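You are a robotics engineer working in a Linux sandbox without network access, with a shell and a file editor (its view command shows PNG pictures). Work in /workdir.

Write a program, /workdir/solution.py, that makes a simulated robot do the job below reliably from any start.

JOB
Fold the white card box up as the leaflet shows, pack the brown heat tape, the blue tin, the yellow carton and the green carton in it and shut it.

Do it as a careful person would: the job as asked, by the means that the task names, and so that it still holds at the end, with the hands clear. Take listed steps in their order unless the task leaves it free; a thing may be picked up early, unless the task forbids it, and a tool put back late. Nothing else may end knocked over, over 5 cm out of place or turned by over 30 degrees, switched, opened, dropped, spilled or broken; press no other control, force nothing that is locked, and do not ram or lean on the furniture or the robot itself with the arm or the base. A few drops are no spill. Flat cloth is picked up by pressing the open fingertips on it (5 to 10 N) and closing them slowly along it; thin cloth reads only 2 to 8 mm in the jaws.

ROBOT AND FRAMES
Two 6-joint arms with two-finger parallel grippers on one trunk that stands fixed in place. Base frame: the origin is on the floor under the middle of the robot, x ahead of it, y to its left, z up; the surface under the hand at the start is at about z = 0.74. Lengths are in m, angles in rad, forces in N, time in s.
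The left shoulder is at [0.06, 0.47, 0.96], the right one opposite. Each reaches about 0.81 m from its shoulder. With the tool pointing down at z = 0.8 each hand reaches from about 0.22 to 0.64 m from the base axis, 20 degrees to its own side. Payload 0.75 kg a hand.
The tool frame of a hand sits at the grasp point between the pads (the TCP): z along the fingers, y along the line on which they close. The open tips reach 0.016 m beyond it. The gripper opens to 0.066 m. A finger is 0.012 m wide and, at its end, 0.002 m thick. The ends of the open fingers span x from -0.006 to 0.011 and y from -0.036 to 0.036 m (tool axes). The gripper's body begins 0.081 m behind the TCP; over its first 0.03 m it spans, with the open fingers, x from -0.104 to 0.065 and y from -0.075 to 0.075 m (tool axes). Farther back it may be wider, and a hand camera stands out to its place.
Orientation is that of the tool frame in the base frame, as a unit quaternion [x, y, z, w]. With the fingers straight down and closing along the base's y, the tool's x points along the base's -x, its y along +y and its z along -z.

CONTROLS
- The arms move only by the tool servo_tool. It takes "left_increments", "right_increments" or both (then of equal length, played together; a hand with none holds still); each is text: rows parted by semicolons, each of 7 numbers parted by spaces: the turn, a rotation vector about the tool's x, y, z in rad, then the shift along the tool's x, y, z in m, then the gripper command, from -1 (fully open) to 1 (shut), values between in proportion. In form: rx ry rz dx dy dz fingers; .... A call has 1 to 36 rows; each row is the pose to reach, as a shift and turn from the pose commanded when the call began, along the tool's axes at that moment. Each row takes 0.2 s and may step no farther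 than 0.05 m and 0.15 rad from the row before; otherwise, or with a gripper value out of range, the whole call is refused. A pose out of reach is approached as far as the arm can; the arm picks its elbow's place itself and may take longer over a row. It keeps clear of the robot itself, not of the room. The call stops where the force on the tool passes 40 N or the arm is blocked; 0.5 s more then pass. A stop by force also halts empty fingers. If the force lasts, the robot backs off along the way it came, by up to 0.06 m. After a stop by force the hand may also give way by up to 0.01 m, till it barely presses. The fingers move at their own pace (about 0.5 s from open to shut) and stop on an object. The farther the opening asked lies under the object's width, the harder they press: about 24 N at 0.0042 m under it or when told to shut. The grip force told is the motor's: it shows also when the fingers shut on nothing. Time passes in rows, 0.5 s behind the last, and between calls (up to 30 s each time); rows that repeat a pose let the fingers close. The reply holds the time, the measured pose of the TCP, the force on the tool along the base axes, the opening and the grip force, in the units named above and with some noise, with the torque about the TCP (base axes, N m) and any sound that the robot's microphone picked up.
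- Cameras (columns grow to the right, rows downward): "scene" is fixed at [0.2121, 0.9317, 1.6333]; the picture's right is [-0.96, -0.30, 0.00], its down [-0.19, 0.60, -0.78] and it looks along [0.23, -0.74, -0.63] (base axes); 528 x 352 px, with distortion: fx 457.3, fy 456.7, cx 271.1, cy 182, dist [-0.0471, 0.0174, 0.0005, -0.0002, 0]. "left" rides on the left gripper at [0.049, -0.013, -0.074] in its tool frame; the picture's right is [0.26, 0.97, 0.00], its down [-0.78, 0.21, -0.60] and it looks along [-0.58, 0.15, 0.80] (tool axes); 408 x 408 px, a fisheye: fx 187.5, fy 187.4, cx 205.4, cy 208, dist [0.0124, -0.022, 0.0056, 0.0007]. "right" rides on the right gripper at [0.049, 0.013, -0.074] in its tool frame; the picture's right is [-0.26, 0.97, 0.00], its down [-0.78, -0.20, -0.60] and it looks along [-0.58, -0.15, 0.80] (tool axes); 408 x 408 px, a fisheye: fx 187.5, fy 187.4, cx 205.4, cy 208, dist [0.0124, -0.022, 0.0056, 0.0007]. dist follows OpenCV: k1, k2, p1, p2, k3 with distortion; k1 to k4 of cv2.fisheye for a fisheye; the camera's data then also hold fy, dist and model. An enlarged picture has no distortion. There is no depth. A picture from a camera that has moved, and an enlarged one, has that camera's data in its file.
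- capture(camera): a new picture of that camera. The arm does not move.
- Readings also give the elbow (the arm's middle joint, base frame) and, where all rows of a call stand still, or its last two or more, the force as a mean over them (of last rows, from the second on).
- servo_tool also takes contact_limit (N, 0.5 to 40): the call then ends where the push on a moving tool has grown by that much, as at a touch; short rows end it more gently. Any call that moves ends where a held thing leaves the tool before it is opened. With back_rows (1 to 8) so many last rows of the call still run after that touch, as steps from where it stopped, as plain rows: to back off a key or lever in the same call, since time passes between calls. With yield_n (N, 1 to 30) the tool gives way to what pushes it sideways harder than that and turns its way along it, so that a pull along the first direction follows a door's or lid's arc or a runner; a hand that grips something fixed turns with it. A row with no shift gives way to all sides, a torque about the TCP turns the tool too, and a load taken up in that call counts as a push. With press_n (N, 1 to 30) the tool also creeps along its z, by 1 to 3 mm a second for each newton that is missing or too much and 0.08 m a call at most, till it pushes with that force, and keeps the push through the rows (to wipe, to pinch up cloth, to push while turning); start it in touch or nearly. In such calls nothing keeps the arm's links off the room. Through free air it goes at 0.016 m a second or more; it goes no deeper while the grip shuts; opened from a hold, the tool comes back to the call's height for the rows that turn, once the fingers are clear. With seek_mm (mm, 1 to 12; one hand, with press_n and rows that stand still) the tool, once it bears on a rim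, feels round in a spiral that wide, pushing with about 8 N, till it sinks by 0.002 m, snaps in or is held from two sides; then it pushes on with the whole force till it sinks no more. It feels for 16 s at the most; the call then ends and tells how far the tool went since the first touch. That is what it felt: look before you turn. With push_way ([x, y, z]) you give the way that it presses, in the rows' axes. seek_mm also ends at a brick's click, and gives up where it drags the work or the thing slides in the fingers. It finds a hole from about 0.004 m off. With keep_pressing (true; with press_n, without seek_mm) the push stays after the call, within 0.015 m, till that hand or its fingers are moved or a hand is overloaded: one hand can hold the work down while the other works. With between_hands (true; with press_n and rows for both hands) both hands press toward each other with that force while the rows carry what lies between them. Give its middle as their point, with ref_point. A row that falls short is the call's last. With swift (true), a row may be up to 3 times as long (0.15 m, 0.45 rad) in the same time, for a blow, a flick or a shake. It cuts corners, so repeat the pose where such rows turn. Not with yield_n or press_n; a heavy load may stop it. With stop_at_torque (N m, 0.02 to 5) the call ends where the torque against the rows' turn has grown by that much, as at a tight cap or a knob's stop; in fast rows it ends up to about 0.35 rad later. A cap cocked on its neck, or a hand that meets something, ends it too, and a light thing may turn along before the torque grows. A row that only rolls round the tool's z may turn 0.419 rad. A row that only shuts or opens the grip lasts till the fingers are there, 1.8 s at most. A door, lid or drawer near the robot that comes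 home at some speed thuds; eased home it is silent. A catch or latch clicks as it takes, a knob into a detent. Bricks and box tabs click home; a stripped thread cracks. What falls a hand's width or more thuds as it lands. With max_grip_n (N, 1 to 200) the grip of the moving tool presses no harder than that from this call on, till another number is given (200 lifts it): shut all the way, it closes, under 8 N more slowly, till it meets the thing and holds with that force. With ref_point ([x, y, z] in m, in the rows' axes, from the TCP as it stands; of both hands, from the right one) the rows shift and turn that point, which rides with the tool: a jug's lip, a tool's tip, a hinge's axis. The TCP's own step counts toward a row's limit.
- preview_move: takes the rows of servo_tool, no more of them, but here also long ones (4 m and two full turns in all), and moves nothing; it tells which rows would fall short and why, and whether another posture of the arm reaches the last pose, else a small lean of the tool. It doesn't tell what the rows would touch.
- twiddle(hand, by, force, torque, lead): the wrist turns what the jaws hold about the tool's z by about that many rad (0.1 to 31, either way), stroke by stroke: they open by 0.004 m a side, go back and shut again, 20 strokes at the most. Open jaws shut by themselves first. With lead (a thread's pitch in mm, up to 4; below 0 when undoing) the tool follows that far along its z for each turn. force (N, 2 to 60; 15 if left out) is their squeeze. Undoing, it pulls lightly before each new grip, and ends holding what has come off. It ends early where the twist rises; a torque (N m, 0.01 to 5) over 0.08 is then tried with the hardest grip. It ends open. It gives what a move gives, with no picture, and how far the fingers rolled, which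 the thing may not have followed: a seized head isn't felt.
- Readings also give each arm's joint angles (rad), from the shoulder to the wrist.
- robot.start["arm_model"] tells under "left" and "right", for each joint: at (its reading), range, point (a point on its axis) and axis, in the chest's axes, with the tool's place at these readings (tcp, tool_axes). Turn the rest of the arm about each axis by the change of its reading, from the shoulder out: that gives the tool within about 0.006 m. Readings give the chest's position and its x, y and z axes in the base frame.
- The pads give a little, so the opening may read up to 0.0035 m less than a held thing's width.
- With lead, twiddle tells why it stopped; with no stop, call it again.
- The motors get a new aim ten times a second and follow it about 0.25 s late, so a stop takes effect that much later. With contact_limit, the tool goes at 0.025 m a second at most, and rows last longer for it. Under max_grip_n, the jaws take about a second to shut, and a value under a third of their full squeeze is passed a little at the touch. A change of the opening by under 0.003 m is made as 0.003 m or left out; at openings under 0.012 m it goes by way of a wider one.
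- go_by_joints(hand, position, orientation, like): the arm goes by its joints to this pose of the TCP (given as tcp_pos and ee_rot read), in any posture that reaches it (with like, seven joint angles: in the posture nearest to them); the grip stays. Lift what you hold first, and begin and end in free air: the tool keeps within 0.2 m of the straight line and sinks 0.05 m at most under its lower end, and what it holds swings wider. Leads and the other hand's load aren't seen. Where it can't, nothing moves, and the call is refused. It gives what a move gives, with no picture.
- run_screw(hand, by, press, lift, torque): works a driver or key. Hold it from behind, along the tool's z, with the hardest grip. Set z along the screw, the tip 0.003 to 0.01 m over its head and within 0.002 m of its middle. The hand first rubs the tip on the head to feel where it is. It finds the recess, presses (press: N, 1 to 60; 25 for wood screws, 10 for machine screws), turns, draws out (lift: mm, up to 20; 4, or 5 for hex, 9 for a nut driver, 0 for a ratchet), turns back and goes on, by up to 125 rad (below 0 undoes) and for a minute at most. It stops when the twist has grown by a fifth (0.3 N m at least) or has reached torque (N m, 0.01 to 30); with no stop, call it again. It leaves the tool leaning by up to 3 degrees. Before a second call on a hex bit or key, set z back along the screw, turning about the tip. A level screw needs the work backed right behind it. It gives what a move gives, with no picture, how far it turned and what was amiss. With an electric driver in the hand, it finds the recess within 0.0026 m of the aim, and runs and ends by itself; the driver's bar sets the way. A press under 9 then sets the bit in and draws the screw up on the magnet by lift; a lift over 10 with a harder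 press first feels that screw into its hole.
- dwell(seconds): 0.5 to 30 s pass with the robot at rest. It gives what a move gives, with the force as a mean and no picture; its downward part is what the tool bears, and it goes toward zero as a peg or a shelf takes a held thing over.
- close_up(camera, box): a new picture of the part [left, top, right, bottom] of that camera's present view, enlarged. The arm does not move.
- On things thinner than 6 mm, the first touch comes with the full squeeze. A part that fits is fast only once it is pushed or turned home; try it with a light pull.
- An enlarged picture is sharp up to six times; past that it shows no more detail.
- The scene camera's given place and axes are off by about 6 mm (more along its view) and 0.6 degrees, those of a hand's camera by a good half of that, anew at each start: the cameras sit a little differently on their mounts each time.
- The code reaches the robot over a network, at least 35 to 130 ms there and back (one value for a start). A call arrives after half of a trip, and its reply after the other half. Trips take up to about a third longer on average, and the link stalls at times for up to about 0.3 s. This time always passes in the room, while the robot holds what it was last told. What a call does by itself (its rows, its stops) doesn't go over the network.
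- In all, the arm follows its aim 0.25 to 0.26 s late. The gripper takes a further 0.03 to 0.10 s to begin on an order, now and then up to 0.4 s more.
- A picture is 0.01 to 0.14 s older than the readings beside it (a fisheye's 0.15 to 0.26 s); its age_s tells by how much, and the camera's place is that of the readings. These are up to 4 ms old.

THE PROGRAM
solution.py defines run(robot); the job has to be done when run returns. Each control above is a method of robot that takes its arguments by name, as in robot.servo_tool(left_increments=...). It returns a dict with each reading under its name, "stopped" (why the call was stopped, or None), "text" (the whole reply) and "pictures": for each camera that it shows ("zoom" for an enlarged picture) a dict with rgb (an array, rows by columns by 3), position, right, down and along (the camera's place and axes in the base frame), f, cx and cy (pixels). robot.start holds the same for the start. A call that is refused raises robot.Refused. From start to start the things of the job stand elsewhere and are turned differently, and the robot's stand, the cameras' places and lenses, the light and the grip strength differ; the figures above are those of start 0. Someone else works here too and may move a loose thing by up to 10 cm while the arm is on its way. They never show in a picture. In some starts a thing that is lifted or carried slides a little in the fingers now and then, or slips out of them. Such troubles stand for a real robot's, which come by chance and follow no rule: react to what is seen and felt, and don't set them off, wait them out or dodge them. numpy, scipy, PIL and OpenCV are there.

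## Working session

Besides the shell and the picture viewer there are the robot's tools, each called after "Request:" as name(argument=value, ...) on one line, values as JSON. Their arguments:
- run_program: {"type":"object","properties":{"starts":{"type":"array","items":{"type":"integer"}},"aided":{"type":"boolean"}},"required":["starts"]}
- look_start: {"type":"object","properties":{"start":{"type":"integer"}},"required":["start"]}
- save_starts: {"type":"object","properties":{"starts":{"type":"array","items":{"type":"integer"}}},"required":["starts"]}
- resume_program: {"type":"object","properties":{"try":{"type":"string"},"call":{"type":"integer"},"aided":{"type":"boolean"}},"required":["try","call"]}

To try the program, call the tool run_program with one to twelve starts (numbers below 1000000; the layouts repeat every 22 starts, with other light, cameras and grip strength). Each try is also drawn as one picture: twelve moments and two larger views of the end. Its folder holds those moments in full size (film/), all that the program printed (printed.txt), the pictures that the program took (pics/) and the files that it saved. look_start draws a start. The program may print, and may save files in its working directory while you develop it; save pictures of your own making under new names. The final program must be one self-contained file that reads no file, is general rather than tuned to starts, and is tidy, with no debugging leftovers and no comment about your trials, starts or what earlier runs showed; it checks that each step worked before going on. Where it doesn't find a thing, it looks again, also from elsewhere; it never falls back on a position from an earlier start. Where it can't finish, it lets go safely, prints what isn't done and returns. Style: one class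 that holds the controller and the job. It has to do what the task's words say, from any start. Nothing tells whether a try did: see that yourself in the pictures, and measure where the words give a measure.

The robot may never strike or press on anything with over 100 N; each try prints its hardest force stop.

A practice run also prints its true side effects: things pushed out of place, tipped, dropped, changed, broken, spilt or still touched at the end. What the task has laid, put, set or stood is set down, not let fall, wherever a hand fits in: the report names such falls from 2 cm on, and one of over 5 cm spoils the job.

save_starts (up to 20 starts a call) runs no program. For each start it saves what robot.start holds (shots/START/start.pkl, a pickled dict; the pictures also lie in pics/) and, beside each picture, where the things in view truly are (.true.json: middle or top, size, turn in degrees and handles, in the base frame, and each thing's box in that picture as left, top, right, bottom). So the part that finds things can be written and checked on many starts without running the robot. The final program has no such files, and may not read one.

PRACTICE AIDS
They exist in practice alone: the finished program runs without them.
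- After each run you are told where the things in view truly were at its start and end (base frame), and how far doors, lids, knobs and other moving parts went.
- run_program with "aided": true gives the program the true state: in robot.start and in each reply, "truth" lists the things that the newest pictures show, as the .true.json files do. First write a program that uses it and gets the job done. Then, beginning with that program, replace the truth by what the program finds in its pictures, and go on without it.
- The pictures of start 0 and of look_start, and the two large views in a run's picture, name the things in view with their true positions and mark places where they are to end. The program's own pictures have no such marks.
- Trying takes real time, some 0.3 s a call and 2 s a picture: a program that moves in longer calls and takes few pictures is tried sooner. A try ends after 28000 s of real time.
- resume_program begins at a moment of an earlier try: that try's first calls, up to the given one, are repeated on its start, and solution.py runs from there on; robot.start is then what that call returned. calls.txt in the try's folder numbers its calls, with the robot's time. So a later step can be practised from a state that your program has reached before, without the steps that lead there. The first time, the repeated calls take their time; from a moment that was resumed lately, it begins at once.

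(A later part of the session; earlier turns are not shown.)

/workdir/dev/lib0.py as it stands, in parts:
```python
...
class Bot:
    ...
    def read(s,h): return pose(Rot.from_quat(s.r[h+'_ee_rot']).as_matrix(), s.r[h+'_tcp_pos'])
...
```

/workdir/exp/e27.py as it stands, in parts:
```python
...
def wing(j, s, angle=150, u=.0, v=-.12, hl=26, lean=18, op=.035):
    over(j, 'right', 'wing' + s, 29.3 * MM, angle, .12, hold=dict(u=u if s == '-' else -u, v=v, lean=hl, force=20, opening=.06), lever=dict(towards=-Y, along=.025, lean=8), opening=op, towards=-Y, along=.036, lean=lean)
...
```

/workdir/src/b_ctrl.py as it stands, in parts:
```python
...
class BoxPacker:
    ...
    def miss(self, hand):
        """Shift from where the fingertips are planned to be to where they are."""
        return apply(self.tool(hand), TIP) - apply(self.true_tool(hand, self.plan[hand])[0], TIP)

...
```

Request:
run_program(starts=[23,24,25,26,28,30,31,40], aided=true)

```text
start 23: the program ran to its end; ended at 962 s after 504 calls; force stops 0; side effects: none; picture: runs/074_start23/film.png
truly, at the start (base frame, m): white card box middle [0.35, 0.114, 0.741], turned 151.0 degrees; brown heat tape middle [0.553, 0.242, 0.748], turned -51.0 degrees; white card box inside top [0.35, 0.113, 0.743], turned 151.0 degrees; blue tin middle [0.555, 0.133, 0.748], turned 142.0 degrees; yellow carton middle [0.472, -0.051, 0.748], turned -15.0 degrees; green carton middle [0.47, -0.154, 0.748], turned 83.0 degrees; white card box left lid wing middle [0.343, -0.086, 0.741], turned to 0.0 degrees (shut 90.0, open 0.0); white card box left back ear middle [0.394, -0.013, 0.741], turned to 0.0 degrees (shut 90.0, open 0.0); white card box lid middle [0.265, -0.04, 0.741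], turned to -0.0 degrees (shut 90.0, open 0.0); white card box back wall middle [0.306, 0.035, 0.741], turned to -0.0 degrees (shut 90.0, open 0.0); white card box lid flap middle [0.225, -0.111, 0.741], turned to 0.0 degrees (shut 90.0, open 0.0); white card box front wall middle [0.395, 0.193, 0.741], turned to -0.0 degrees (shut 90.0, open 0.0); white card box wall top middle [0.406, 0.213, 0.741], turned to 0.0 degrees (shut 90.0, open 0.0); white card box inner wall middle [0.416, 0.232, 0.741], turned to 0.0 degrees (shut 90.0, open 0.0); brass thumb nut middle [0.275, -0.263, 0.773], turned -90.0 degrees; white card box right front ear middle [0.307, 0.243, 0.741], turned to 0.0 degrees (shut 90.0, open 0.0)
truly, at the end (base frame, m): white card box middle [0.386, 0.078, 0.741], turned 175.0 degrees; white card box inside top [0.386, 0.076, 0.743], turned 175.0 degrees; yellow carton middle [0.353, 0.049, 0.751], turned 85.0 degrees; green carton middle [0.415, 0.042, 0.751], turned 85.0 degrees; folded pink t-shirt middle [0.401, 0.444, 0.771], turned -89.0 degrees; foam ring middle [0.393, -0.385, 0.768], turned -90.0 degrees; folded grey t-shirt middle [0.398, 0.447, 0.75], turned -91.0 degrees; foam ring middle [0.317, -0.385, 0.768], turned -90.0 degrees; large sealer lid middle [0.406, -0.385, 0.752], turned to 180.0 degrees (shut 0.0, open 180.0); large vacuum sealer middle [0.303, -0.385, 0.758], turned -90.0 degrees; brass thumb nut middle [0.275, -0.263, 0.773], turned -90.0 degrees; new heater bar middle [0.503, -0.385, 0.746], turned -90.0 degrees; new rubber strip middle [0.548, -0.385, 0.747], turned -90.0 degrees; white card box wall top middle [0.392, 0.146, 0.78], turned to 89.7 degrees (shut 90.0, open 0.0); white card box front wall middle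 [0.392, 0.149, 0.761], turned to 89.2 degrees (shut 90.0, open 0.0); white card box inner wall middle [0.392, 0.142, 0.761], turned to 89.2 degrees (shut 90.0, open 0.0)
truly, parts that move: white card box left lid wing turns from 90 (shut) to 0 (open) degrees: 0 at the start, 0 to 172 on the way, 95.9 at the end; white card box left back ear turns from 90 (shut) to 0 (open) degrees: 0 at the start, -28 to 166.1 on the way, 89.2 at the end; white card box lid turns from 90 (shut) to 0 (open) degrees: -0 at the start, -0.3 to 92.8 on the way, 92.8 at the end; white card box back wall turns from 90 (shut) to 0 (open) degrees: -0 at the start, -0.3 to 90.7 on the way, 86.6 at the end; white card box lid flap turns from 90 (shut) to 0 (open) degrees: 0 at the start, 0 to 128.9 on the way, 86.3 at the end; white card box front wall turns from 90 (shut) to 0 (open) degrees: -0 at the start, -0.2 to 90.8 on the way, 89.2 at the end; white card box wall top turns from 90 (shut) to 0 (open) degrees: 0 at the start, 0 to 97.6 on the way, 89.7 at the end; white card box inner wall turns from 90 (shut) to 0 (open) degrees: 0 at the start, 0 to 108.1 on the way, 89.2 at the end
lifting the flap panel: the box is not where it was

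start 24: the program ran to its end; ended at 1179 s after 575 calls; force stops 0; side effects: none; picture: runs/074_start24/film.png
truly, at the start (base frame, m): white card box middle [0.352, 0.134, 0.741], turned 164.0 degrees; brown heat tape middle [0.574, 0.191, 0.748], turned -129.0 degrees; white card box inside top [0.352, 0.132, 0.743], turned 164.0 degrees; blue tin middle [0.549, 0.085, 0.748], turned -55.0 degrees; yellow carton middle [0.557, -0.014, 0.748], turned -149.0 degrees; green carton middle [0.562, -0.1, 0.748], turned 28.0 degrees; white card box wall top middle [0.384, 0.243, 0.741], turned to 0.0 degrees (shut 90.0, open 0.0); white card box inner wall middle [0.39, 0.264, 0.741], turned to 0.0 degrees (shut 90.0, open 0.0); white card box front wall middle [0.377, 0.221, 0.741], turned to -0.0 degrees (shut 90.0, open 0.0); white card box left front ear middle [0.474, 0.194, 0.741], turned to 0.0 degrees (shut 90.0, open 0.0); white card box right front ear middle [0.281, 0.25, 0.741], turned to 0.0 degrees (shut 90.0, open 0.0); white card box lid flap middle [0.281, -0.113, 0.741], turned to 0.0 degrees (shut 90.0, open 0.0); white card box lid middle [0.303, -0.035, 0.741], turned to 0.0 degrees (shut 90.0, open 0.0); white card box left side middle [0.449, 0.106, 0.741], turned to 0.0 degrees (shut 90.0, open 0.0); white card box right lid wing middle [0.215, -0.012, 0.741], turned to 0.0 degrees (shut 90.0, open 0.0); white card box right side middle [0.255, 0.162, 0.741], turned to 0.0 degrees (shut 90.0, open 0.0)
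truly, at the end (base frame, m): white card box middle [0.386, 0.068, 0.741], turned 175.0 degrees; brown heat tape middle [0.359, 0.099, 0.751], turned -131.0 degrees; white card box inside top [0.386, 0.067, 0.743], turned 175.0 degrees; blue tin middle [0.42, 0.086, 0.751], turned -91.0 degrees; yellow carton middle [0.353, 0.046, 0.751], turned -94.0 degrees; green carton middle [0.562, -0.1, 0.748], turned 28.0 degrees; white card box right back ear middle [0.321, 0.004, 0.761], turned to 87.8 degrees (shut 90.0, open 0.0); white card box right side middle [0.305, 0.075, 0.761], turned to 88.8 degrees (shut 90.0, open 0.0); white card box back wall middle [0.379, -0.019, 0.751], turned to 31.4 degrees (shut 90.0, open 0.0); white card box wall top middle [0.392, 0.137, 0.78], turned to 89.8 degrees (shut 90.0, open 0.0); white card box inner wall middle [0.392, 0.133, 0.761], turned to 89.1 degrees (shut 90.0, open 0.0); white card box left back ear middle [0.441, -0.004, 0.761], turned to 92.4 degrees (shut 90.0, open 0.0); white card box front wall middle [0.392, 0.14, 0.761], turned to 89.2 degrees (shut 90.0, open 0.0); foam ring middle [0.393, -0.385, 0.768], turned -90.0 degrees; white card box left side middle [0.468, 0.062, 0.761], turned to 88.8 degrees (shut 90.0, open 0.0); white card box right lid wing middle [0.297, -0.081, 0.809], turned to 90.9 degrees (shut 90.0, open 0.0)
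truly, parts that move: white card box wall top turns from 90 (shut) to 0 (open) degrees: 0 at the start, 0 to 97.6 on the way, 89.8 at the end; white card box inner wall turns from 90 (shut) to 0 (open) degrees: 0 at the start, 0 to 110.9 on the way, 89.1 at the end; white card box front wall turns from 90 (shut) to 0 (open) degrees: -0 at the start, -0.2 to 90.8 on the way, 89.2 at the end; white card box left front ear turns from 90 (shut) to 0 (open) degrees: 0 at the start, -28 to 168.8 on the way, 89.5 at the end; white card box right front ear turns from 90 (shut) to 0 (open) degrees: 0 at the start, -27.9 to 166.2 on the way, 89.5 at the end; white card box lid flap turns from 90 (shut) to 0 (open) degrees: 0 at the start, 0 to 129.5 on the way, 70 at the end; white card box lid turns from 90 (shut) to 0 (open) degrees: 0 at the start, -0.2 to 8.2 on the way, -0.2 at the end; white card box left side turns from 90 (shut) to 0 (open) degrees: 0 at the start, 0 to 146.1 on the way, 88.8 at the end
lifting the flap panel: the box is not where it was
FAIL stage 5 Trouble('there is no room in the box for the green carton')

start 25: the program ran to its end; ended at 1049 s after 528 calls; force stops 0; side effects: none; picture: runs/074_start25/film.png
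truly, at the start (base frame, m): white card box middle [0.328, 0.158, 0.741], turned -169.0 degrees; brown heat tape middle [0.544, 0.257, 0.748], turned -73.0 degrees; white card box inside top [0.328, 0.157, 0.743], turned -169.0 degrees; blue tin middle [0.514, 0.136, 0.748], turned -29.0 degrees; yellow carton middle [0.548, 0.042, 0.748], turned 96.0 degrees; green carton middle [0.522, -0.09, 0.748], turned 74.0 degrees; white card box front wall middle [0.31, 0.247, 0.741], turned to -0.0 degrees (shut 90.0, open 0.0); white card box lid middle [0.363, -0.014, 0.741], turned to 0.0 degrees (shut 90.0, open 0.0); white card box wall top middle [0.305, 0.269, 0.741], turned to 0.0 degrees (shut 90.0, open 0.0); white card box lid flap middle [0.379, -0.094, 0.741], turned to 0.0 degrees (shut 90.0, open 0.0); white card box left front ear middle [0.408, 0.268, 0.741], turned to 0.0 degrees (shut 90.0, open 0.0); white card box inner wall middle [0.301, 0.291, 0.741], turned to 0.0 degrees (shut 90.0, open 0.0); white card box right lid wing middle [0.274, -0.035, 0.741], turned to 0.0 degrees (shut 90.0, open 0.0); white card box left side middle [0.426, 0.178, 0.741], turned to 0.0 degrees (shut 90.0, open 0.0); white card box left lid wing middle [0.453, 0.001, 0.741], turned to 0.0 degrees (shut 90.0, open 0.0); white card box back wall middle [0.346, 0.069, 0.741], turned to -0.0 degrees (shut 90.0, open 0.0)
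truly, at the end (base frame, m): white card box middle [0.375, 0.107, 0.742], turned 178.0 degrees; brown heat tape middle [0.544, 0.257, 0.748], turned -73.0 degrees; white card box inside top [0.375, 0.105, 0.743], turned 178.0 degrees; blue tin middle [0.564, 0.137, 0.748], turned -29.0 degrees; yellow carton middle [0.548, 0.042, 0.748], turned 96.0 degrees; green carton middle [0.55, -0.093, 0.748], turned 73.0 degrees; white card box left lid wing middle [0.461, -0.074, 0.742], turned to 0.5 degrees (shut 90.0, open 0.0); white card box lid middle [0.37, -0.069, 0.741], turned to 0.0 degrees (shut 90.0, open 0.0); white card box lid flap middle [0.368, -0.15, 0.742], turned to 0.4 degrees (shut 90.0, open 0.0); folded pink t-shirt middle [0.401, 0.444, 0.771], turned -89.0 degrees; white card box left back ear middle [0.433, 0.037, 0.761], turned to 89.3 degrees (shut 90.0, open 0.0); folded grey t-shirt middle [0.398, 0.447, 0.75], turned -91.0 degrees; white card box back wall middle [0.372, 0.016, 0.742], turned to -0.0 degrees (shut 90.0, open 0.0); white card box right lid wing middle [0.294, -0.07, 0.756], turned to 94.1 degrees (shut 90.0, open 0.0); white card box left side middle [0.457, 0.105, 0.761], turned to 88.9 degrees (shut 90.0, open 0.0); white card box right back ear middle [0.313, 0.04, 0.76], turned to 89.4 degrees (shut 90.0, open 0.0)
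truly, parts that move: white card box front wall turns from 90 (shut) to 0 (open) degrees: -0 at the start, -0.2 to 90.7 on the way, 89.2 at the end; white card box lid turns from 90 (shut) to 0 (open) degrees: 0 at the start, -0.3 to 0.3 on the way, 0 at the end; white card box wall top turns from 90 (shut) to 0 (open) degrees: 0 at the start, 0 to 98 on the way, 90 at the end; white card box lid flap turns from 90 (shut) to 0 (open) degrees: 0 at the start, 0 to 0.4 on the way, 0.4 at the end; white card box left front ear turns from 90 (shut) to 0 (open) degrees: 0 at the start, -27.9 to 164.5 on the way, 89.5 at the end; white card box inner wall turns from 90 (shut) to 0 (open) degrees: 0 at the start, 0 to 110.6 on the way, 88.9 at the end; white card box right lid wing turns from 90 (shut) to 0 (open) degrees: 0 at the start, 0 to 172 on the way, 94.1 at the end; white card box left side turns from 90 (shut) to 0 (open) degrees: 0 at the start, 0 to 145.9 on the way, 88.9 at the end
FAIL stage 4 Trouble('lifting the wing+ panel did not work')

start 26: the program ran to its end; ended at 1150 s after 562 calls; force stops 0; side effects: none; picture: runs/074_start26/film.png
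truly, at the start (base frame, m): white card box middle [0.348, 0.102, 0.741], turned 172.0 degrees; brown heat tape middle [0.591, 0.277, 0.748], turned 94.0 degrees; white card box inside top [0.348, 0.1, 0.743], turned 172.0 degrees; blue tin middle [0.525, -0.137, 0.748], turned 83.0 degrees; yellow carton middle [0.534, 0.057, 0.748], turned 42.0 degrees; green carton middle [0.511, -0.023, 0.748], turned -4.0 degrees; white card box front wall middle [0.361, 0.192, 0.741], turned to -0.0 degrees (shut 90.0, open 0.0); white card box wall top middle [0.364, 0.214, 0.741], turned to 0.0 degrees (shut 90.0, open 0.0); white card box inner wall middle [0.367, 0.236, 0.741], turned to 0.0 degrees (shut 90.0, open 0.0); white card box left front ear middle [0.461, 0.179, 0.741], turned to 0.0 degrees (shut 90.0, open 0.0); white card box right front ear middle [0.262, 0.207, 0.741], turned to 0.0 degrees (shut 90.0, open 0.0); white card box left side middle [0.448, 0.088, 0.741], turned to 0.0 degrees (shut 90.0, open 0.0); white card box right side middle [0.249, 0.116, 0.741], turned to 0.0 degrees (shut 90.0, open 0.0); white card box back wall middle [0.336, 0.012, 0.741], turned to -0.0 degrees (shut 90.0, open 0.0); white card box lid middle [0.324, -0.073, 0.741], turned to 0.0 degrees (shut 90.0, open 0.0); white card box right lid wing middle [0.233, -0.062, 0.741], turned to 0.0 degrees (shut 90.0, open 0.0)
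truly, at the end (base frame, m): white card box middle [0.354, 0.003, 0.741], turned -177.0 degrees; brown heat tape middle [0.322, 0.025, 0.751], turned 82.0 degrees; white card box inside top [0.354, 0.001, 0.743], turned -177.0 degrees; blue tin middle [0.384, 0.034, 0.751], turned 80.0 degrees; yellow carton middle [0.325, -0.027, 0.751], turned 93.0 degrees; green carton middle [0.386, -0.023, 0.751], turned 93.0 degrees; folded pink t-shirt middle [0.401, 0.444, 0.771], turned -89.0 degrees; folded grey t-shirt middle [0.398, 0.447, 0.75], turned -91.0 degrees; white card box left lid wing middle [0.436, -0.148, 0.811], turned to 94.4 degrees (shut 90.0, open 0.0); white card box lid middle [0.361, -0.157, 0.797], turned to -0.2 degrees (shut 90.0, open 0.0); white card box wall top middle [0.35, 0.072, 0.78], turned to 89.9 degrees (shut 90.0, open 0.0); white card box left back ear middle [0.417, -0.063, 0.761], turned to 89.1 degrees (shut 90.0, open 0.0); white card box right lid wing middle [0.284, -0.155, 0.811], turned to 89.7 degrees (shut 90.0, open 0.0); white card box lid flap middle [0.363, -0.21, 0.847], turned to 69.6 degrees (shut 90.0, open 0.0); white card box left side middle [0.435, 0.007, 0.761], turned to 88.9 degrees (shut 90.0, open 0.0); white card box right back ear middle [0.297, -0.068, 0.761], turned to 89.3 degrees (shut 90.0, open 0.0)
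truly, parts that move: white card box front wall turns from 90 (shut) to 0 (open) degrees: -0 at the start, -0.2 to 90.8 on the way, 89.2 at the end; white card box wall top turns from 90 (shut) to 0 (open) degrees: 0 at the start, 0 to 97.9 on the way, 89.9 at the end; white card box inner wall turns from 90 (shut) to 0 (open) degrees: 0 at the start, 0 to 110.5 on the way, 89 at the end; white card box left front ear turns from 90 (shut) to 0 (open) degrees: 0 at the start, -27.9 to 170.9 on the way, 89.5 at the end; white card box right front ear turns from 90 (shut) to 0 (open) degrees: 0 at the start, -54 to 163 on the way, 89.5 at the end; white card box left side turns from 90 (shut) to 0 (open) degrees: 0 at the start, 0 to 146.1 on the way, 88.9 at the end; white card box right side turns from 90 (shut) to 0 (open) degrees: 0 at the start, 0 to 153 on the way, 89.4 at the end; white card box back wall turns from 90 (shut) to 0 (open) degrees: -0 at the start, -0.3 to 32.7 on the way, 32.3 at the end
lifting the flap panel: the box is not where it was
packing the brown heat tape: the box is not where it was
shutting the lid: the left hand cannot reach a place
FAIL stage 6 Trouble('the box cannot be found')

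start 28: the program ran to its end; ended at 873 s after 420 calls; force stops 0; side effects: none; picture: runs/074_start28/film.png
truly, at the start (base frame, m): white card box middle [0.339, 0.055, 0.741], turned 175.0 degrees; brown heat tape middle [0.485, 0.256, 0.748], turned -96.0 degrees; white card box inside top [0.338, 0.054, 0.743], turned 175.0 degrees; blue tin middle [0.569, 0.033, 0.748], turned -19.0 degrees; yellow carton middle [0.556, 0.141, 0.748], turned 67.0 degrees; green carton middle [0.559, -0.07, 0.748], turned -173.0 degrees; white card box inner wall middle [0.351, 0.19, 0.741], turned to 0.0 degrees (shut 90.0, open 0.0); white card box right lid wing middle [0.232, -0.114, 0.741], turned to 0.0 degrees (shut 90.0, open 0.0); white card box lid middle [0.322, -0.12, 0.741], turned to 0.0 degrees (shut 90.0, open 0.0); white card box wall top middle [0.349, 0.168, 0.741], turned to 0.0 degrees (shut 90.0, open 0.0); white card box right back ear middle [0.23, -0.025, 0.741], turned to 0.0 degrees (shut 90.0, open 0.0); white card box back wall middle [0.33, -0.035, 0.741], turned to -0.0 degrees (shut 90.0, open 0.0); white card box front wall middle [0.347, 0.146, 0.741], turned to -0.0 degrees (shut 90.0, open 0.0); brass thumb nut middle [0.275, -0.263, 0.773], turned -90.0 degrees; white card box lid flap middle [0.315, -0.201, 0.741], turned to 0.0 degrees (shut 90.0, open 0.0); white card box left front ear middle [0.447, 0.137, 0.741], turned to 0.0 degrees (shut 90.0, open 0.0)
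truly, at the end (base frame, m): white card box middle [0.366, 0.102, 0.742], turned 176.0 degrees; brown heat tape middle [0.485, 0.256, 0.748], turned -96.0 degrees; white card box inside top [0.366, 0.101, 0.743], turned 176.0 degrees; blue tin middle [0.569, 0.033, 0.748], turned -19.0 degrees; yellow carton middle [0.556, 0.141, 0.748], turned 67.0 degrees; green carton middle [0.559, -0.07, 0.748], turned -173.0 degrees; white card box left lid wing middle [0.443, -0.083, 0.742], turned to 1.2 degrees (shut 90.0, open 0.0); white card box lid middle [0.352, -0.073, 0.741], turned to 0.0 degrees (shut 90.0, open 0.0); white card box lid flap middle [0.346, -0.154, 0.742], turned to 0.5 degrees (shut 90.0, open 0.0); folded pink t-shirt middle [0.401, 0.444, 0.771], turned -89.0 degrees; white card box left back ear middle [0.42, 0.03, 0.761], turned to 89.5 degrees (shut 90.0, open 0.0); folded grey t-shirt middle [0.398, 0.448, 0.75], turned -91.0 degrees; white card box back wall middle [0.359, 0.012, 0.742], turned to -0.0 degrees (shut 90.0, open 0.0); white card box right lid wing middle [0.276, -0.07, 0.756], turned to 94.6 degrees (shut 90.0, open 0.0); white card box left side middle [0.447, 0.096, 0.761], turned to 88.9 degrees (shut 90.0, open 0.0); white card box right back ear middle [0.3, 0.039, 0.761], turned to 90.0 degrees (shut 90.0, open 0.0)
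truly, parts that move: white card box inner wall turns from 90 (shut) to 0 (open) degrees: 0 at the start, -0.1 to 108.6 on the way, 88.7 at the end; white card box right lid wing turns from 90 (shut) to 0 (open) degrees: 0 at the start, 0 to 172 on the way, 94.6 at the end; white card box lid turns from 90 (shut) to 0 (open) degrees: 0 at the start, -0.2 to 0.6 on the way, 0 at the end; white card box wall top turns from 90 (shut) to 0 (open) degrees: 0 at the start, 0 to 97.9 on the way, 90.2 at the end; white card box right back ear turns from 90 (shut) to 0 (open) degrees: 0 at the start, -30.5 to 164.1 on the way, 90 at the end; white card box back wall turns from 90 (shut) to 0 (open) degrees: -0 at the start, -0.4 to 0.3 on the way, -0 at the end; white card box front wall turns from 90 (shut) to 0 (open) degrees: -0 at the start, -0.3 to 90.8 on the way, 89.2 at the end; white card box lid flap turns from 90 (shut) to 0 (open) degrees: 0 at the start, 0 to 0.5 on the way, 0.5 at the end
FAIL stage 4 Trouble('lifting the wing+ panel did not work')

start 30: the program ran to its end; ended at 1305 s after 662 calls; force stops 0; side effects: none; picture: runs/074_start30/film.png
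truly, at the start (base frame, m): white card box middle [0.435, 0.117, 0.741], turned 156.0 degrees; brown heat tape middle [0.598, 0.202, 0.748], turned -114.0 degrees; white card box inside top [0.435, 0.116, 0.743], turned 156.0 degrees; blue tin middle [0.609, 0.037, 0.748], turned 74.0 degrees; yellow carton middle [0.551, -0.046, 0.748], turned -96.0 degrees; green carton middle [0.657, -0.188, 0.748], turned -66.0 degrees; white card box right front ear middle [0.381, 0.242, 0.741], turned to 0.0 degrees (shut 90.0, open 0.0); white card box right side middle [0.343, 0.159, 0.741], turned to 0.0 degrees (shut 90.0, open 0.0); white card box front wall middle [0.473, 0.2, 0.741], turned to -0.0 degrees (shut 90.0, open 0.0); white card box lid flap middle [0.33, -0.117, 0.741], turned to 0.0 degrees (shut 90.0, open 0.0); white card box wall top middle [0.482, 0.221, 0.741], turned to 0.0 degrees (shut 90.0, open 0.0); white card box inner wall middle [0.491, 0.241, 0.741], turned to 0.0 degrees (shut 90.0, open 0.0); white card box lid middle [0.363, -0.043, 0.741], turned to 0.0 degrees (shut 90.0, open 0.0); folded pink t-shirt middle [0.451, 0.394, 0.771], turned -89.0 degrees; white card box left lid wing middle [0.445, -0.083, 0.741], turned to 0.0 degrees (shut 90.0, open 0.0); white card box right lid wing middle [0.279, -0.008, 0.741], turned to 0.0 degrees (shut 90.0, open 0.0)
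truly, at the end (base frame, m): white card box middle [0.385, 0.079, 0.741], turned 175.0 degrees; white card box inside top [0.385, 0.077, 0.743], turned 175.0 degrees; blue tin middle [0.419, 0.101, 0.751], turned 16.0 degrees; yellow carton middle [0.352, 0.056, 0.751], turned -95.0 degrees; green carton middle [0.415, 0.041, 0.751], turned -95.0 degrees; brass thumb nut middle [0.325, -0.313, 0.773], turned -90.0 degrees; folded pink t-shirt middle [0.451, 0.394, 0.771], turned -89.0 degrees; folded grey t-shirt middle [0.448, 0.397, 0.75], turned -91.0 degrees; foam ring middle [0.367, -0.435, 0.768], turned -90.0 degrees; foam ring middle [0.443, -0.435, 0.768], turned -90.0 degrees; large vacuum sealer middle [0.353, -0.435, 0.758], turned -90.0 degrees; large sealer lid middle [0.456, -0.435, 0.752], turned to 180.0 degrees (shut 0.0, open 180.0); new heater bar middle [0.553, -0.435, 0.746], turned -90.0 degrees; brass thumb nut middle [0.325, -0.557, 0.773], turned -90.0 degrees; new rubber strip middle [0.598, -0.435, 0.747], turned -90.0 degrees; white card box wall top middle [0.391, 0.147, 0.78], turned to 90.1 degrees (shut 90.0, open 0.0)
truly, parts that move: white card box right front ear turns from 90 (shut) to 0 (open) degrees: 0 at the start, -28.8 to 166.9 on the way, 89.5 at the end; white card box right side turns from 90 (shut) to 0 (open) degrees: 0 at the start, 0 to 146.7 on the way, 88.9 at the end; white card box front wall turns from 90 (shut) to 0 (open) degrees: -0 at the start, -0.2 to 90.9 on the way, 89.2 at the end; white card box lid flap turns from 90 (shut) to 0 (open) degrees: 0 at the start, 0 to 131.6 on the way, 86.4 at the end; white card box wall top turns from 90 (shut) to 0 (open) degrees: 0 at the start, 0 to 97.6 on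 the way, 90.1 at the end; white card box inner wall turns from 90 (shut) to 0 (open) degrees: 0 at the start, 0 to 109.3 on the way, 88.8 at the end; white card box lid turns from 90 (shut) to 0 (open) degrees: 0 at the start, -0.3 to 92.6 on the way, 92.6 at the end; white card box left lid wing turns from 90 (shut) to 0 (open) degrees: 0 at the start, 0 to 172 on the way, 93.2 at the end

start 31: the program ran to its end; ended at 906 s after 438 calls; force stops 0; side effects: none; picture: runs/074_start31/film.png
truly, at the start (base frame, m): white card box middle [0.397, 0.115, 0.741], turned -169.0 degrees; brown heat tape middle [0.556, 0.151, 0.748], turned -104.0 degrees; white card box inside top [0.397, 0.114, 0.743], turned -169.0 degrees; blue tin middle [0.597, 0.069, 0.748], turned -127.0 degrees; yellow carton middle [0.598, -0.036, 0.748], turned -75.0 degrees; green carton middle [0.618, -0.167, 0.748], turned -11.0 degrees; white card box front wall middle [0.38, 0.204, 0.741], turned to -0.0 degrees (shut 90.0, open 0.0); white card box wall top middle [0.375, 0.226, 0.741], turned to 0.0 degrees (shut 90.0, open 0.0); white card box inner wall middle [0.371, 0.248, 0.741], turned to 0.0 degrees (shut 90.0, open 0.0); white card box right front ear middle [0.281, 0.186, 0.741], turned to 0.0 degrees (shut 90.0, open 0.0); white card box left front ear middle [0.478, 0.224, 0.741], turned to 0.0 degrees (shut 90.0, open 0.0); white card box right lid wing middle [0.342, -0.077, 0.741], turned to 0.0 degrees (shut 90.0, open 0.0); white card box right side middle [0.298, 0.096, 0.741], turned to 0.0 degrees (shut 90.0, open 0.0); white card box left side middle [0.496, 0.135, 0.741], turned to 0.0 degrees (shut 90.0, open 0.0); white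 card box lid middle [0.43, -0.058, 0.741], turned to 0.0 degrees (shut 90.0, open 0.0); white card box back wall middle [0.414, 0.026, 0.741], turned to -0.0 degrees (shut 90.0, open 0.0)
truly, at the end (base frame, m): white card box middle [0.367, 0.103, 0.741], turned 175.0 degrees; brown heat tape middle [0.556, 0.151, 0.748], turned -104.0 degrees; white card box inside top [0.367, 0.101, 0.743], turned 175.0 degrees; blue tin middle [0.597, 0.069, 0.748], turned -127.0 degrees; yellow carton middle [0.598, -0.036, 0.748], turned -75.0 degrees; green carton middle [0.618, -0.167, 0.748], turned -11.0 degrees; white card box left lid wing middle [0.441, -0.084, 0.742], turned to 0.4 degrees (shut 90.0, open 0.0); white card box lid middle [0.35, -0.073, 0.741], turned to 0.0 degrees (shut 90.0, open 0.0); white card box lid flap middle [0.343, -0.153, 0.742], turned to 0.4 degrees (shut 90.0, open 0.0); white card box left back ear middle [0.42, 0.028, 0.761], turned to 87.3 degrees (shut 90.0, open 0.0); folded pink t-shirt middle [0.451, 0.394, 0.771], turned -89.0 degrees; white card box back wall middle [0.358, 0.013, 0.741], turned to -0.0 degrees (shut 90.0, open 0.0); folded grey t-shirt middle [0.448, 0.397, 0.75], turned -91.0 degrees; white card box right lid wing middle [0.274, -0.068, 0.756], turned to 94.2 degrees (shut 90.0, open 0.0); white card box left side middle [0.448, 0.095, 0.761], turned to 88.9 degrees (shut 90.0, open 0.0); white card box right back ear middle [0.301, 0.041, 0.761], turned to 89.7 degrees (shut 90.0, open 0.0)
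truly, parts that move: white card box front wall turns from 90 (shut) to 0 (open) degrees: -0 at the start, -0.2 to 90.8 on the way, 89.2 at the end; white card box wall top turns from 90 (shut) to 0 (open) degrees: 0 at the start, 0 to 98 on the way, 90.1 at the end; white card box inner wall turns from 90 (shut) to 0 (open) degrees: 0 at the start, 0 to 108.2 on the way, 88.8 at the end; white card box right front ear turns from 90 (shut) to 0 (open) degrees: 0 at the start, -27.9 to 164.1 on the way, 89.5 at the end; white card box left front ear turns from 90 (shut) to 0 (open) degrees: 0 at the start, -27.9 to 167.6 on the way, 89.5 at the end; white card box right lid wing turns from 90 (shut) to 0 (open) degrees: 0 at the start, 0 to 172 on the way, 94.2 at the end; white card box right side turns from 90 (shut) to 0 (open) degrees: 0 at the start, 0 to 145.9 on the way, 88.9 at the end; white card box left side turns from 90 (shut) to 0 (open) degrees: 0 at the start, 0 to 146.3 on the way, 88.9 at the end
lifting the wing+ panel: the box is not where it was
FAIL stage 4 Trouble('lifting the wing+ panel did not work')

start 40: the program ran to its end; ended at 1073 s after 551 calls; force stops 0; side effects: none; picture: runs/074_start40/film.png
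truly, at the start (base frame, m): white card box middle [0.318, 0.023, 0.741], turned -174.0 degrees; brown heat tape middle [0.543, 0.113, 0.748], turned 85.0 degrees; white card box inside top [0.318, 0.021, 0.743], turned -174.0 degrees; blue tin middle [0.547, -0.08, 0.748], turned -9.0 degrees; yellow carton middle [0.498, 0.007, 0.748], turned 21.0 degrees; green carton middle [0.493, -0.179, 0.748], turned 95.0 degrees; white card box lid flap middle [0.346, -0.233, 0.741], turned to 0.0 degrees (shut 90.0, open 0.0); white card box front wall middle [0.308, 0.113, 0.741], turned to -0.0 degrees (shut 90.0, open 0.0); white card box wall top middle [0.306, 0.135, 0.741], turned to 0.0 degrees (shut 90.0, open 0.0); white card box inner wall middle [0.303, 0.157, 0.741], turned to 0.0 degrees (shut 90.0, open 0.0); white card box left lid wing middle [0.428, -0.145, 0.741], turned to 0.0 degrees (shut 90.0, open 0.0); white card box left front ear middle [0.408, 0.125, 0.741], turned to 0.0 degrees (shut 90.0, open 0.0); white card box lid middle [0.337, -0.152, 0.741], turned to 0.0 degrees (shut 90.0, open 0.0); white card box left side middle [0.418, 0.034, 0.741], turned to 0.0 degrees (shut 90.0, open 0.0); white card box right front ear middle [0.208, 0.103, 0.741], turned to 0.0 degrees (shut 90.0, open 0.0); brass thumb nut middle [0.225, -0.313, 0.773], turned -90.0 degrees
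truly, at the end (base frame, m): white card box middle [0.385, 0.081, 0.741], turned 175.0 degrees; white card box inside top [0.385, 0.079, 0.743], turned 175.0 degrees; blue tin middle [0.42, 0.105, 0.751], turned -2.0 degrees; yellow carton middle [0.351, 0.06, 0.751], turned 85.0 degrees; green carton middle [0.413, 0.048, 0.751], turned 85.0 degrees; folded pink t-shirt middle [0.351, 0.394, 0.771], turned -89.0 degrees; folded grey t-shirt middle [0.348, 0.398, 0.75], turned -91.0 degrees; foam ring middle [0.343, -0.435, 0.768], turned -90.0 degrees; large sealer lid middle [0.356, -0.435, 0.752], turned to 180.0 degrees (shut 0.0, open 180.0); new heater bar middle [0.453, -0.435, 0.746], turned -90.0 degrees; brass thumb nut middle [0.225, -0.313, 0.773], turned -90.0 degrees; foam ring middle [0.267, -0.435, 0.768], turned -90.0 degrees; new rubber strip middle [0.498, -0.435, 0.747], turned -90.0 degrees; large vacuum sealer middle [0.253, -0.435, 0.758], turned -90.0 degrees; white card box wall top middle [0.391, 0.149, 0.78], turned to 89.7 degrees (shut 90.0, open 0.0); white card box front wall middle [0.392, 0.152, 0.761], turned to 89.2 degrees (shut 90.0, open 0.0)
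truly, parts that move: white card box lid flap turns from 90 (shut) to 0 (open) degrees: 0 at the start, 0 to 125.8 on the way, 85.7 at the end; white card box front wall turns from 90 (shut) to 0 (open) degrees: -0 at the start, -0.2 to 90.8 on the way, 89.2 at the end; white card box wall top turns from 90 (shut) to 0 (open) degrees: 0 at the start, 0 to 97.8 on the way, 89.7 at the end; white card box inner wall turns from 90 (shut) to 0 (open) degrees: 0 at the start, 0 to 108.2 on the way, 89.2 at the end; white card box left lid wing turns from 90 (shut) to 0 (open) degrees: 0 at the start, 0 to 172 on the way, 94.6 at the end; white card box left front ear turns from 90 (shut) to 0 (open) degrees: 0 at the start, -27.9 to 168.6 on the way, 89.5 at the end; white card box lid turns from 90 (shut) to 0 (open) degrees: 0 at the start, -0.2 to 93.5 on the way, 93.5 at the end; white card box left side turns from 90 (shut) to 0 (open) degrees: 0 at the start, -0.3 to 146.4 on the way, 89 at the end
```

```bash
cd /workdir && python3 dev/sum.py 074 | cut -c1-1300
```

```text
== 074_start23 | s-:15 s+:11 top:13 w-:16 w+:12 flap:18
    <room 68>; <sides 153>; <ears 208>; <wall 261>; #340 flap 10/T18; #340 stroke FAILED; <lid 392>; <packing 474>; <box 502>; <end 504>
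    PR: lifting the flap panel: the box is not where it was
== 074_start24 | s-:14 s+:12 top:15 w-:0 w-:0 w-:0 w-:0 w-:0 w-:0 w-:0 w-:19 w+:0 w+:6 w+:19 flap:17
    <room 57>; #113 back ear+ -17/T-1; <sides 141>; <ears 196>; <wall 251>; #443 back ear+ 99/T93; #450 flap 10/T17; #450 back ear+ 99/T93; #450 stroke FAILED; #455 back ear+ 100/T93; #484 top 79/T90; #484 inner 101/T89; #492 top 79/T90; #492 inner 101/T89; #502 top 78/T90; #502 inner 100/T89; <lid 502>; #515 front 80/T89; #515 top 78/T90; #515 inner 101/T89; #532 front 80/T89; #532 top 79/T90; #532 inner 101/T89; #551 top 79/T90; #551 inner 102/T89; #558 tilt; #562 tilt; #568 front 80/T89; #568 top 77/T90; #568 inner 100/T89; #568 tilt; <end 575>
    PR: lifting the flap panel: the box is not where it was // FAIL stage 5 Trouble('there is no room in the box for the green carton')
== 074_start25 | s-:14 s+:8 s+:17 top:14 w-:0 w-:0 w-:0 w-:0 w-:0 w-:0 w-:16 w+:0 w+:0 w+:0 w+:0 w+:0 w+:0 w+:0 w+:0 w+:0 w+:0
    <room 69>; #171 back ear+ -16/T-10; <sides 187>; <ears 242>; #265 inner 7/T13; #272 STOP until, roll_front, move  the tool; the commanded pose is now the measured ; <wall 309>; <end 528>
    PR: FAIL stage 4 Trouble('lifting the wing+ panel did not work')
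== 074_start26 | s-:14 s+:9 top:16 w-:15 w+:7 w+:20 flap:17
    <room 59>; #115 back ear+ -14/T-1; <sides 143>; #152 front ear+ -2/T-12; <ears 197>; <wall 263>; #350 flap 10/T17; #350 stroke FAILED; <lid 401>; #415 carry FAILED; #420 find_box FAILED; #424 find_box FAILED; #448 top 79/T90; #448 inner 101/T89; #448 back ear- 99/T89; #466 top 78/T90; #466 inner 100/T89; #495 top 78/T90; #495 inner 100/T89; #495 back ear- 98/T89; #522 top 79/T90; #522 inner 100/T89; <packing 531>; #533 top 81/T90; #533 inner 100/T89; #542 top 81/T90; #542 inner 100/T89; #542 back 88/T32; #550 top 81/T90; #550 lid 6/T-0; #550 find_box FAILED; #554 top 81/T90; #554 back 88/T32; #554 lid 6/T-0; #554 find_box FAILED; #558 lid 6/T-0; #558 find_box FAILED; #562 top 81/T90; #562 lid 6/T-0; #562 find_box FAILED; <end 562>
    PR: lifting the flap panel: the box is not where it was // packing the brown heat tape: the box is not where it was // shutting the lid: the left hand cannot reach a place // FAIL stage 6 Trouble('the box cannot be found')
== 074_start28 | s-:15 s+:5 s+:16 top:14 w-:0 w-:0 w-:0 w-:19 w+:0 w+:0 w+:0 w+:0 w+:0 w+:0 w+:0 w+:0 w+:0 w+:0
    <room 40>; <sides 131>; #135 front ear- -1/T-13; #140 front ear- -1/T-13; #144 front ear- -2/T-13; #146 front ear- -2/T-13; #150 front ear- -2/T-13; <ears 184>; <wall 237>; #363 back ear+ -1/T90; #371 back ear+ -1/T90; #379 back ear+ -1/T90; #396 back ear+ -2/T90; #404 back ear+ -2/T90; #412 back ear+ -2/T90; #420 back ear+ -2/T90; <end 420>
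    PR: FAIL stage 4 Trouble('lifting the wing+ panel did not work')
== 074_start30 | s-:8 s-:11 s+:8 top:13 w-:0 w-:0 w-:0 w-:0 w-:0 w-:3 w-:20 w+:0 w+:0 w+:2 w+:0 w+:0 w+:5 w+:18 flap:20
    <room 48>; #135 back ear+ -14/T-1; #161 back ear+ -20/T-14; <sides 164>; <ears 220>; #257 STOP roll_front, lock_front, move the tool; the commanded pose is now the measured o; <wall 279>; #399 wing- 80/T94; #406 wing- 79/T94; #414 wing- 79/T94; #422 wing- 79/T94; #430 wing- 80/T94; #438 wing- 80/T94; #446 back ear+ 97/T90; #446 wing- 88/T94; #453 back ear+ 97/T90; #453 wing- 88/T94; <lid 541>; <packing 632>; #643 flap 70/T62; <box 660>; <end 662>
== 074_start31 | s-:14 s+:4 s+:15 top:13 w-:0 w-:0 w-:19 w+:0 w+:0 w+:0 w+:0 w+:0 w+:0 w+:0 w+:0 w+:0 w+:0
    <room 48>; <sides 142>; <ears 195>; #197 back ear+ 82/T88; #203 back ear+ 82/T88; <wall 253>; #256 front 80/T89; #261 front 80/T89; #264 front 80/T89; #269 front 81/T89; #323 top 79/T90; #323 inner 101/T89; #328 top 79/T90; #328 inner 101/T89; #388 top 76/T90; #388 inner 99/T89; #393 top 76/T90; #393 inner 99/T89; #415 wing+ 10/T0; #415 stroke FAILED; #420 top 77/T90; #420 inner 101/T89; #431 back ear+ -1/T87; #438 back ear+ -1/T87; <end 438>
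    PR: lifting the wing+ panel: the box is not where it was // FAIL stage 4 Trouble('lifting the wing+ panel did not work')
== 074_start40 | s-:15 s+:0 s+:10 top:13 w-:17 w+:4 w+:21 flap:17
    <room 76>; <sides 191>; #200 front ear+ -2/T-12; #204 front ear+ -2/T-12; #206 front ear+ -2/T-12; #210 front ear+ -2/T-12; #210 back ear- 96/T90; <ears 244>; #281 STOP roll_front, lock_front, move the tool; the commanded pose is now the measured o; <wall 303>; #383 back ear+ 99/T89; #391 back ear+ 99/T89; <lid 436>; <packing 520>; #532 back ear+ 90/T97; #532 back ear- 90/T97; <box 549>; <end 551>
```

```bash
cd /workdir
for s in 25 28 31 24 23 40; do echo "== s$s"; grep -E "hover wing|squeezed wing|#[0-9]+ top r| stroke r" runs/074_start$s/log.txt | python3 -c "
import sys,re
L=sys.stdin.read().split('\n'); out=[]; cur=''
for l in L:
    m=re.search(r'#(\d+) (hover|squeezed|top) (wing. )?r w ([\d.]+)(?:\(([\d.]+)\))?/(\d+)N miss \[(.*?)\] F \[(.*?)\]',l)
    if m:
        if m[2]=='hover': cur='#%s %s miss[%s]'%(m[1],m[3],' '.join(m[7].split()))
        else: cur+=' | w%+.1f %sN [%s] F[%s]'%(float(m[4])-float(m[5]),m[6],' '.join(m[7].split()),' '.join(m[8].split()))
    elif 'stroke' in l and cur:
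        out.append(cur+' -> '+' '.join(l.split()[3:6])+' '+' '.join(re.findall(r'wing. \S+',l))); cur=''
m=[o for o in out if 'wing-' in o[:12]]; p=[o for o in out if 'wing+' in o[:12]]
print('\n'.join(m[:2]+m[2:][-1:]+p[:4]))
"; done | cut -c1-190
```

```text
== s25
#326 wing-  miss[-0.2 -0.3 -0.9] | w-3.6 10N [-5.0 0.1 -0.6] F[-7 -7 24] | w-9.6 0N [-2.6 -0.4 -3.9] F[-11 -8 24] -> 387 102 0.6 
#333 wing-  miss[0.1 0.5 0.7] | w-5.9 9N [-3.1 0.4 -0.5] F[-6 -4 21] | w-9.8 0N [-1.9 -0.3 -4.2] F[-11 -8 26] -> 392 105 1.6 
#406 wing-  miss[0.3 -0.9 1.2] | w-2.7 10N [-2.1 -1.6 -0.9] F[-5 -5 19] | w-3.6 9N [-3.2 -1.6 -2.4] F[-12 -8 24] -> 390 111 2.7 wing- 16
#435 wing+  miss[2.0 0.2 1.7] | w-2.1 9N [1.2 1.0 -1.0] F[10 6 18] | w-7.6 0N [-1.3 1.0 -3.3] F[3 4 21] -> 387 113 2.7 
#442 wing+  miss[0.6 -0.5 0.2] | w-2.8 11N [1.5 1.3 -0.8] F[11 8 23] | w-9.8 0N [-1.4 1.2 -3.9] F[3 4 23] -> 384 112 1.3 
#450 wing+  miss[-1.7 0.0 0.9] | w-0.8 8N [-0.4 -0.0 -1.1] F[8 6 21] | w-10.4 0N [-4.4 0.1 -4.3] F[2 4 22] -> 382 112 0.0 
#458 wing+  miss[-1.0 1.2 -1.1] | w-2.1 12N [2.5 0.0 -0.9] F[10 6 25] | w-8.8 0N [-0.7 -0.3 -3.5] F[5 6 20] -> 380 111 -0.9 
== s28
#262 wing-  miss[-0.3 -0.5 -0.2] | w-2.2 9N [-1.9 -1.1 -0.9] F[-6 -6 20] | w-8.6 0N [0.2 -0.9 -3.6] F[-9 -8 23] -> 383 108 0.5 
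#270 wing-  miss[0.4 0.2 -0.1] | w-5.8 10N [-3.3 -0.8 -0.7] F[-5 -5 24] | w-8.4 0N [-3.1 -0.4 -3.8] F[-13 -10 28] -> 388 112 1.4 
#302 wing-  miss[0.5 0.1 0.0] | w-2.2 12N [-0.6 -1.1 -0.8] F[-6 -7 24] | w-4.5 11N [-3.0 -0.4 -2.4] F[-15 -11 29] -> 389 109 0.9 wing- 19
#328 wing+  miss[-0.4 -0.0 -0.8] | w-2.2 9N [0.6 1.1 -0.9] F[9 6 21] | w-8.8 0N [-1.7 0.6 -3.1] F[4 4 19] -> 386 111 0.2 
#336 wing+  miss[1.1 1.1 0.5] | w-3.4 12N [3.3 -0.8 -0.6] F[10 7 21] | w-9.6 0N [1.2 -1.4 -3.3] F[8 7 18] -> 383 110 -0.7 
#342 wing+  miss[0.3 -0.3 0.9] | w-1.7 9N [2.2 -1.7 -1.2] F[7 6 21] | w-8.7 0N [-0.3 -2.0 -3.2] F[4 3 18] -> 381 111 -1.7 
#350 wing+  miss[0.3 1.2 0.7] | w-0.8 11N [1.7 -1.8 -0.7] F[2 1 23] | w-7.6 0N [-0.9 -2.2 -2.9] F[6 7 21] -> 380 111 -2.6 
== s31
#277 wing-  miss[0.8 0.0 0.3] | w-2.2 10N [-2.1 0.2 -0.3] F[-5 -6 20] | w-9.4 0N [0.1 0.3 -3.5] F[-9 -8 24] -> 383 111 0.3 
#284 wing-  miss[-0.1 -0.2 -0.2] | w-5.8 6N [-5.2 0.0 -0.2] F[-9 -9 26] | w-12.8 0N [-2.9 0.2 -4.4] F[-12 -8 26] -> 388 115 0.8 
#291 wing-  miss[-0.0 -0.1 -0.0] | w-1.8 10N [-1.7 -1.7 -0.6] F[-7 -9 23] | w-3.1 9N [-3.2 -1.3 -1.7] F[-13 -11 26] -> 397 117 0.7 wing- 19
#337 wing+  miss[-1.7 -2.6 -2.9] | w-1.0 10N [1.1 -0.5 -0.7] F[9 6 22] | w-9.4 0N [-2.5 -0.4 -3.2] F[2 4 21] -> 380 108 -0.4 
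#345 wing+  miss[1.9 0.2 2.5] | w-4.2 11N [4.4 -3.1 -0.6] F[6 4 25] | w-8.8 0N [2.9 -3.7 -3.0] F[7 5 21] -> 377 109 -1.3 
#353 wing+  miss[-0.3 1.3 1.4] | w-1.0 10N [1.6 -0.6 -0.7] F[7 5 21] | w-8.7 0N [-1.6 -0.9 -2.9] F[4 5 19] -> 375 109 -2.0 
#361 wing+  miss[0.4 -1.2 1.2] | w-1.0 12N [1.0 -0.2 -0.4] F[2 3 22] | w-11.0 0N [-3.0 -0.4 -3.9] F[3 5 22] -> 373 108 -3.2 
== s24
#268 wing-  miss[-1.1 -2.4 -1.4] | w-0.7 10N [-2.0 -2.1 -0.8] F[-2 -3 19] | w-10.0 0N [1.3 -2.5 -4.3] F[-7 -6 22] -> 385 100 0.4 
#276 wing-  miss[-0.4 -0.6 -0.1] | w-4.4 12N [-3.3 -0.3 -0.9] F[-4 -4 22] | w-7.7 0N [-2.6 -1.2 -3.6] F[-9 -8 27] -> 387 102 1.6 
#355 wing-  miss[0.5 -0.3 0.1] | w-4.0 12N [-4.1 -0.9 -0.8] F[-5 -4 24] | w-5.3 10N [-6.1 -0.9 -2.7] F[-14 -11 30] -> 390 112 1.7 wing- 19
#402 wing+  miss[0.4 -1.1 -1.4] | w+0.0 9N [0.6 -0.5 -1.1] F[9 7 21] | w-10.1 0N [-3.8 -0.3 -4.0] F[3 4 17] -> 380 105 0.0 
#410 wing+  miss[0.4 -1.3 -1.0] | w-4.4 12N [1.6 1.4 -0.8] F[12 9 21] | w-8.0 0N [-1.5 -0.0 -3.3] F[5 6 17] -> 379 105 -1.7 wing+ 6
#418 wing+  miss[-0.3 -2.0 -1.7] | w-0.4 10N [0.5 -1.7 -1.5] F[6 5 19] | w-4.4 6N [3.0 -1.3 -1.7] F[8 8 13] -> 373 105 -2.8 wing+ 19
== s23
#277 wing-  miss[-0.1 -0.1 -0.5] | w-1.7 10N [-1.9 0.2 -1.1] F[-1 1 20] | w-1.9 9N [-2.2 -0.7 -2.2] F[-11 -9 25] -> 385 99 1.0 wing- 16
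#306 wing+  miss[-0.4 1.0 -1.5] | w+0.4 9N [1.0 1.8 -1.1] F[9 6 20] | w-8.7 0N [-3.5 1.2 -3.6] F[4 3 18] -> 383 100 0.5 wing+ 12
== s40
#320 wing-  miss[-0.2 2.3 0.1] | w-1.6 10N [-2.4 1.3 -0.7] F[-6 -5 19] | w-2.0 9N [-2.4 0.7 -2.0] F[-13 -11 26] -> 390 99 -0.8 wing- 17
#349 wing+  miss[1.5 -0.2 0.4] | w-2.2 10N [2.3 -0.2 -0.8] F[10 7 21] | w-7.6 0N [0.1 0.0 -2.6] F[5 7 19] -> 388 99 -1.1 wing+ 4
#357 wing+  miss[1.1 -0.0 -0.2] | w-3.6 12N [3.0 1.1 -0.7] F[7 5 22] | w-4.0 7N [3.4 0.9 -1.8] F[9 9 18] -> 384 96 -1.9 wing+ 21
```

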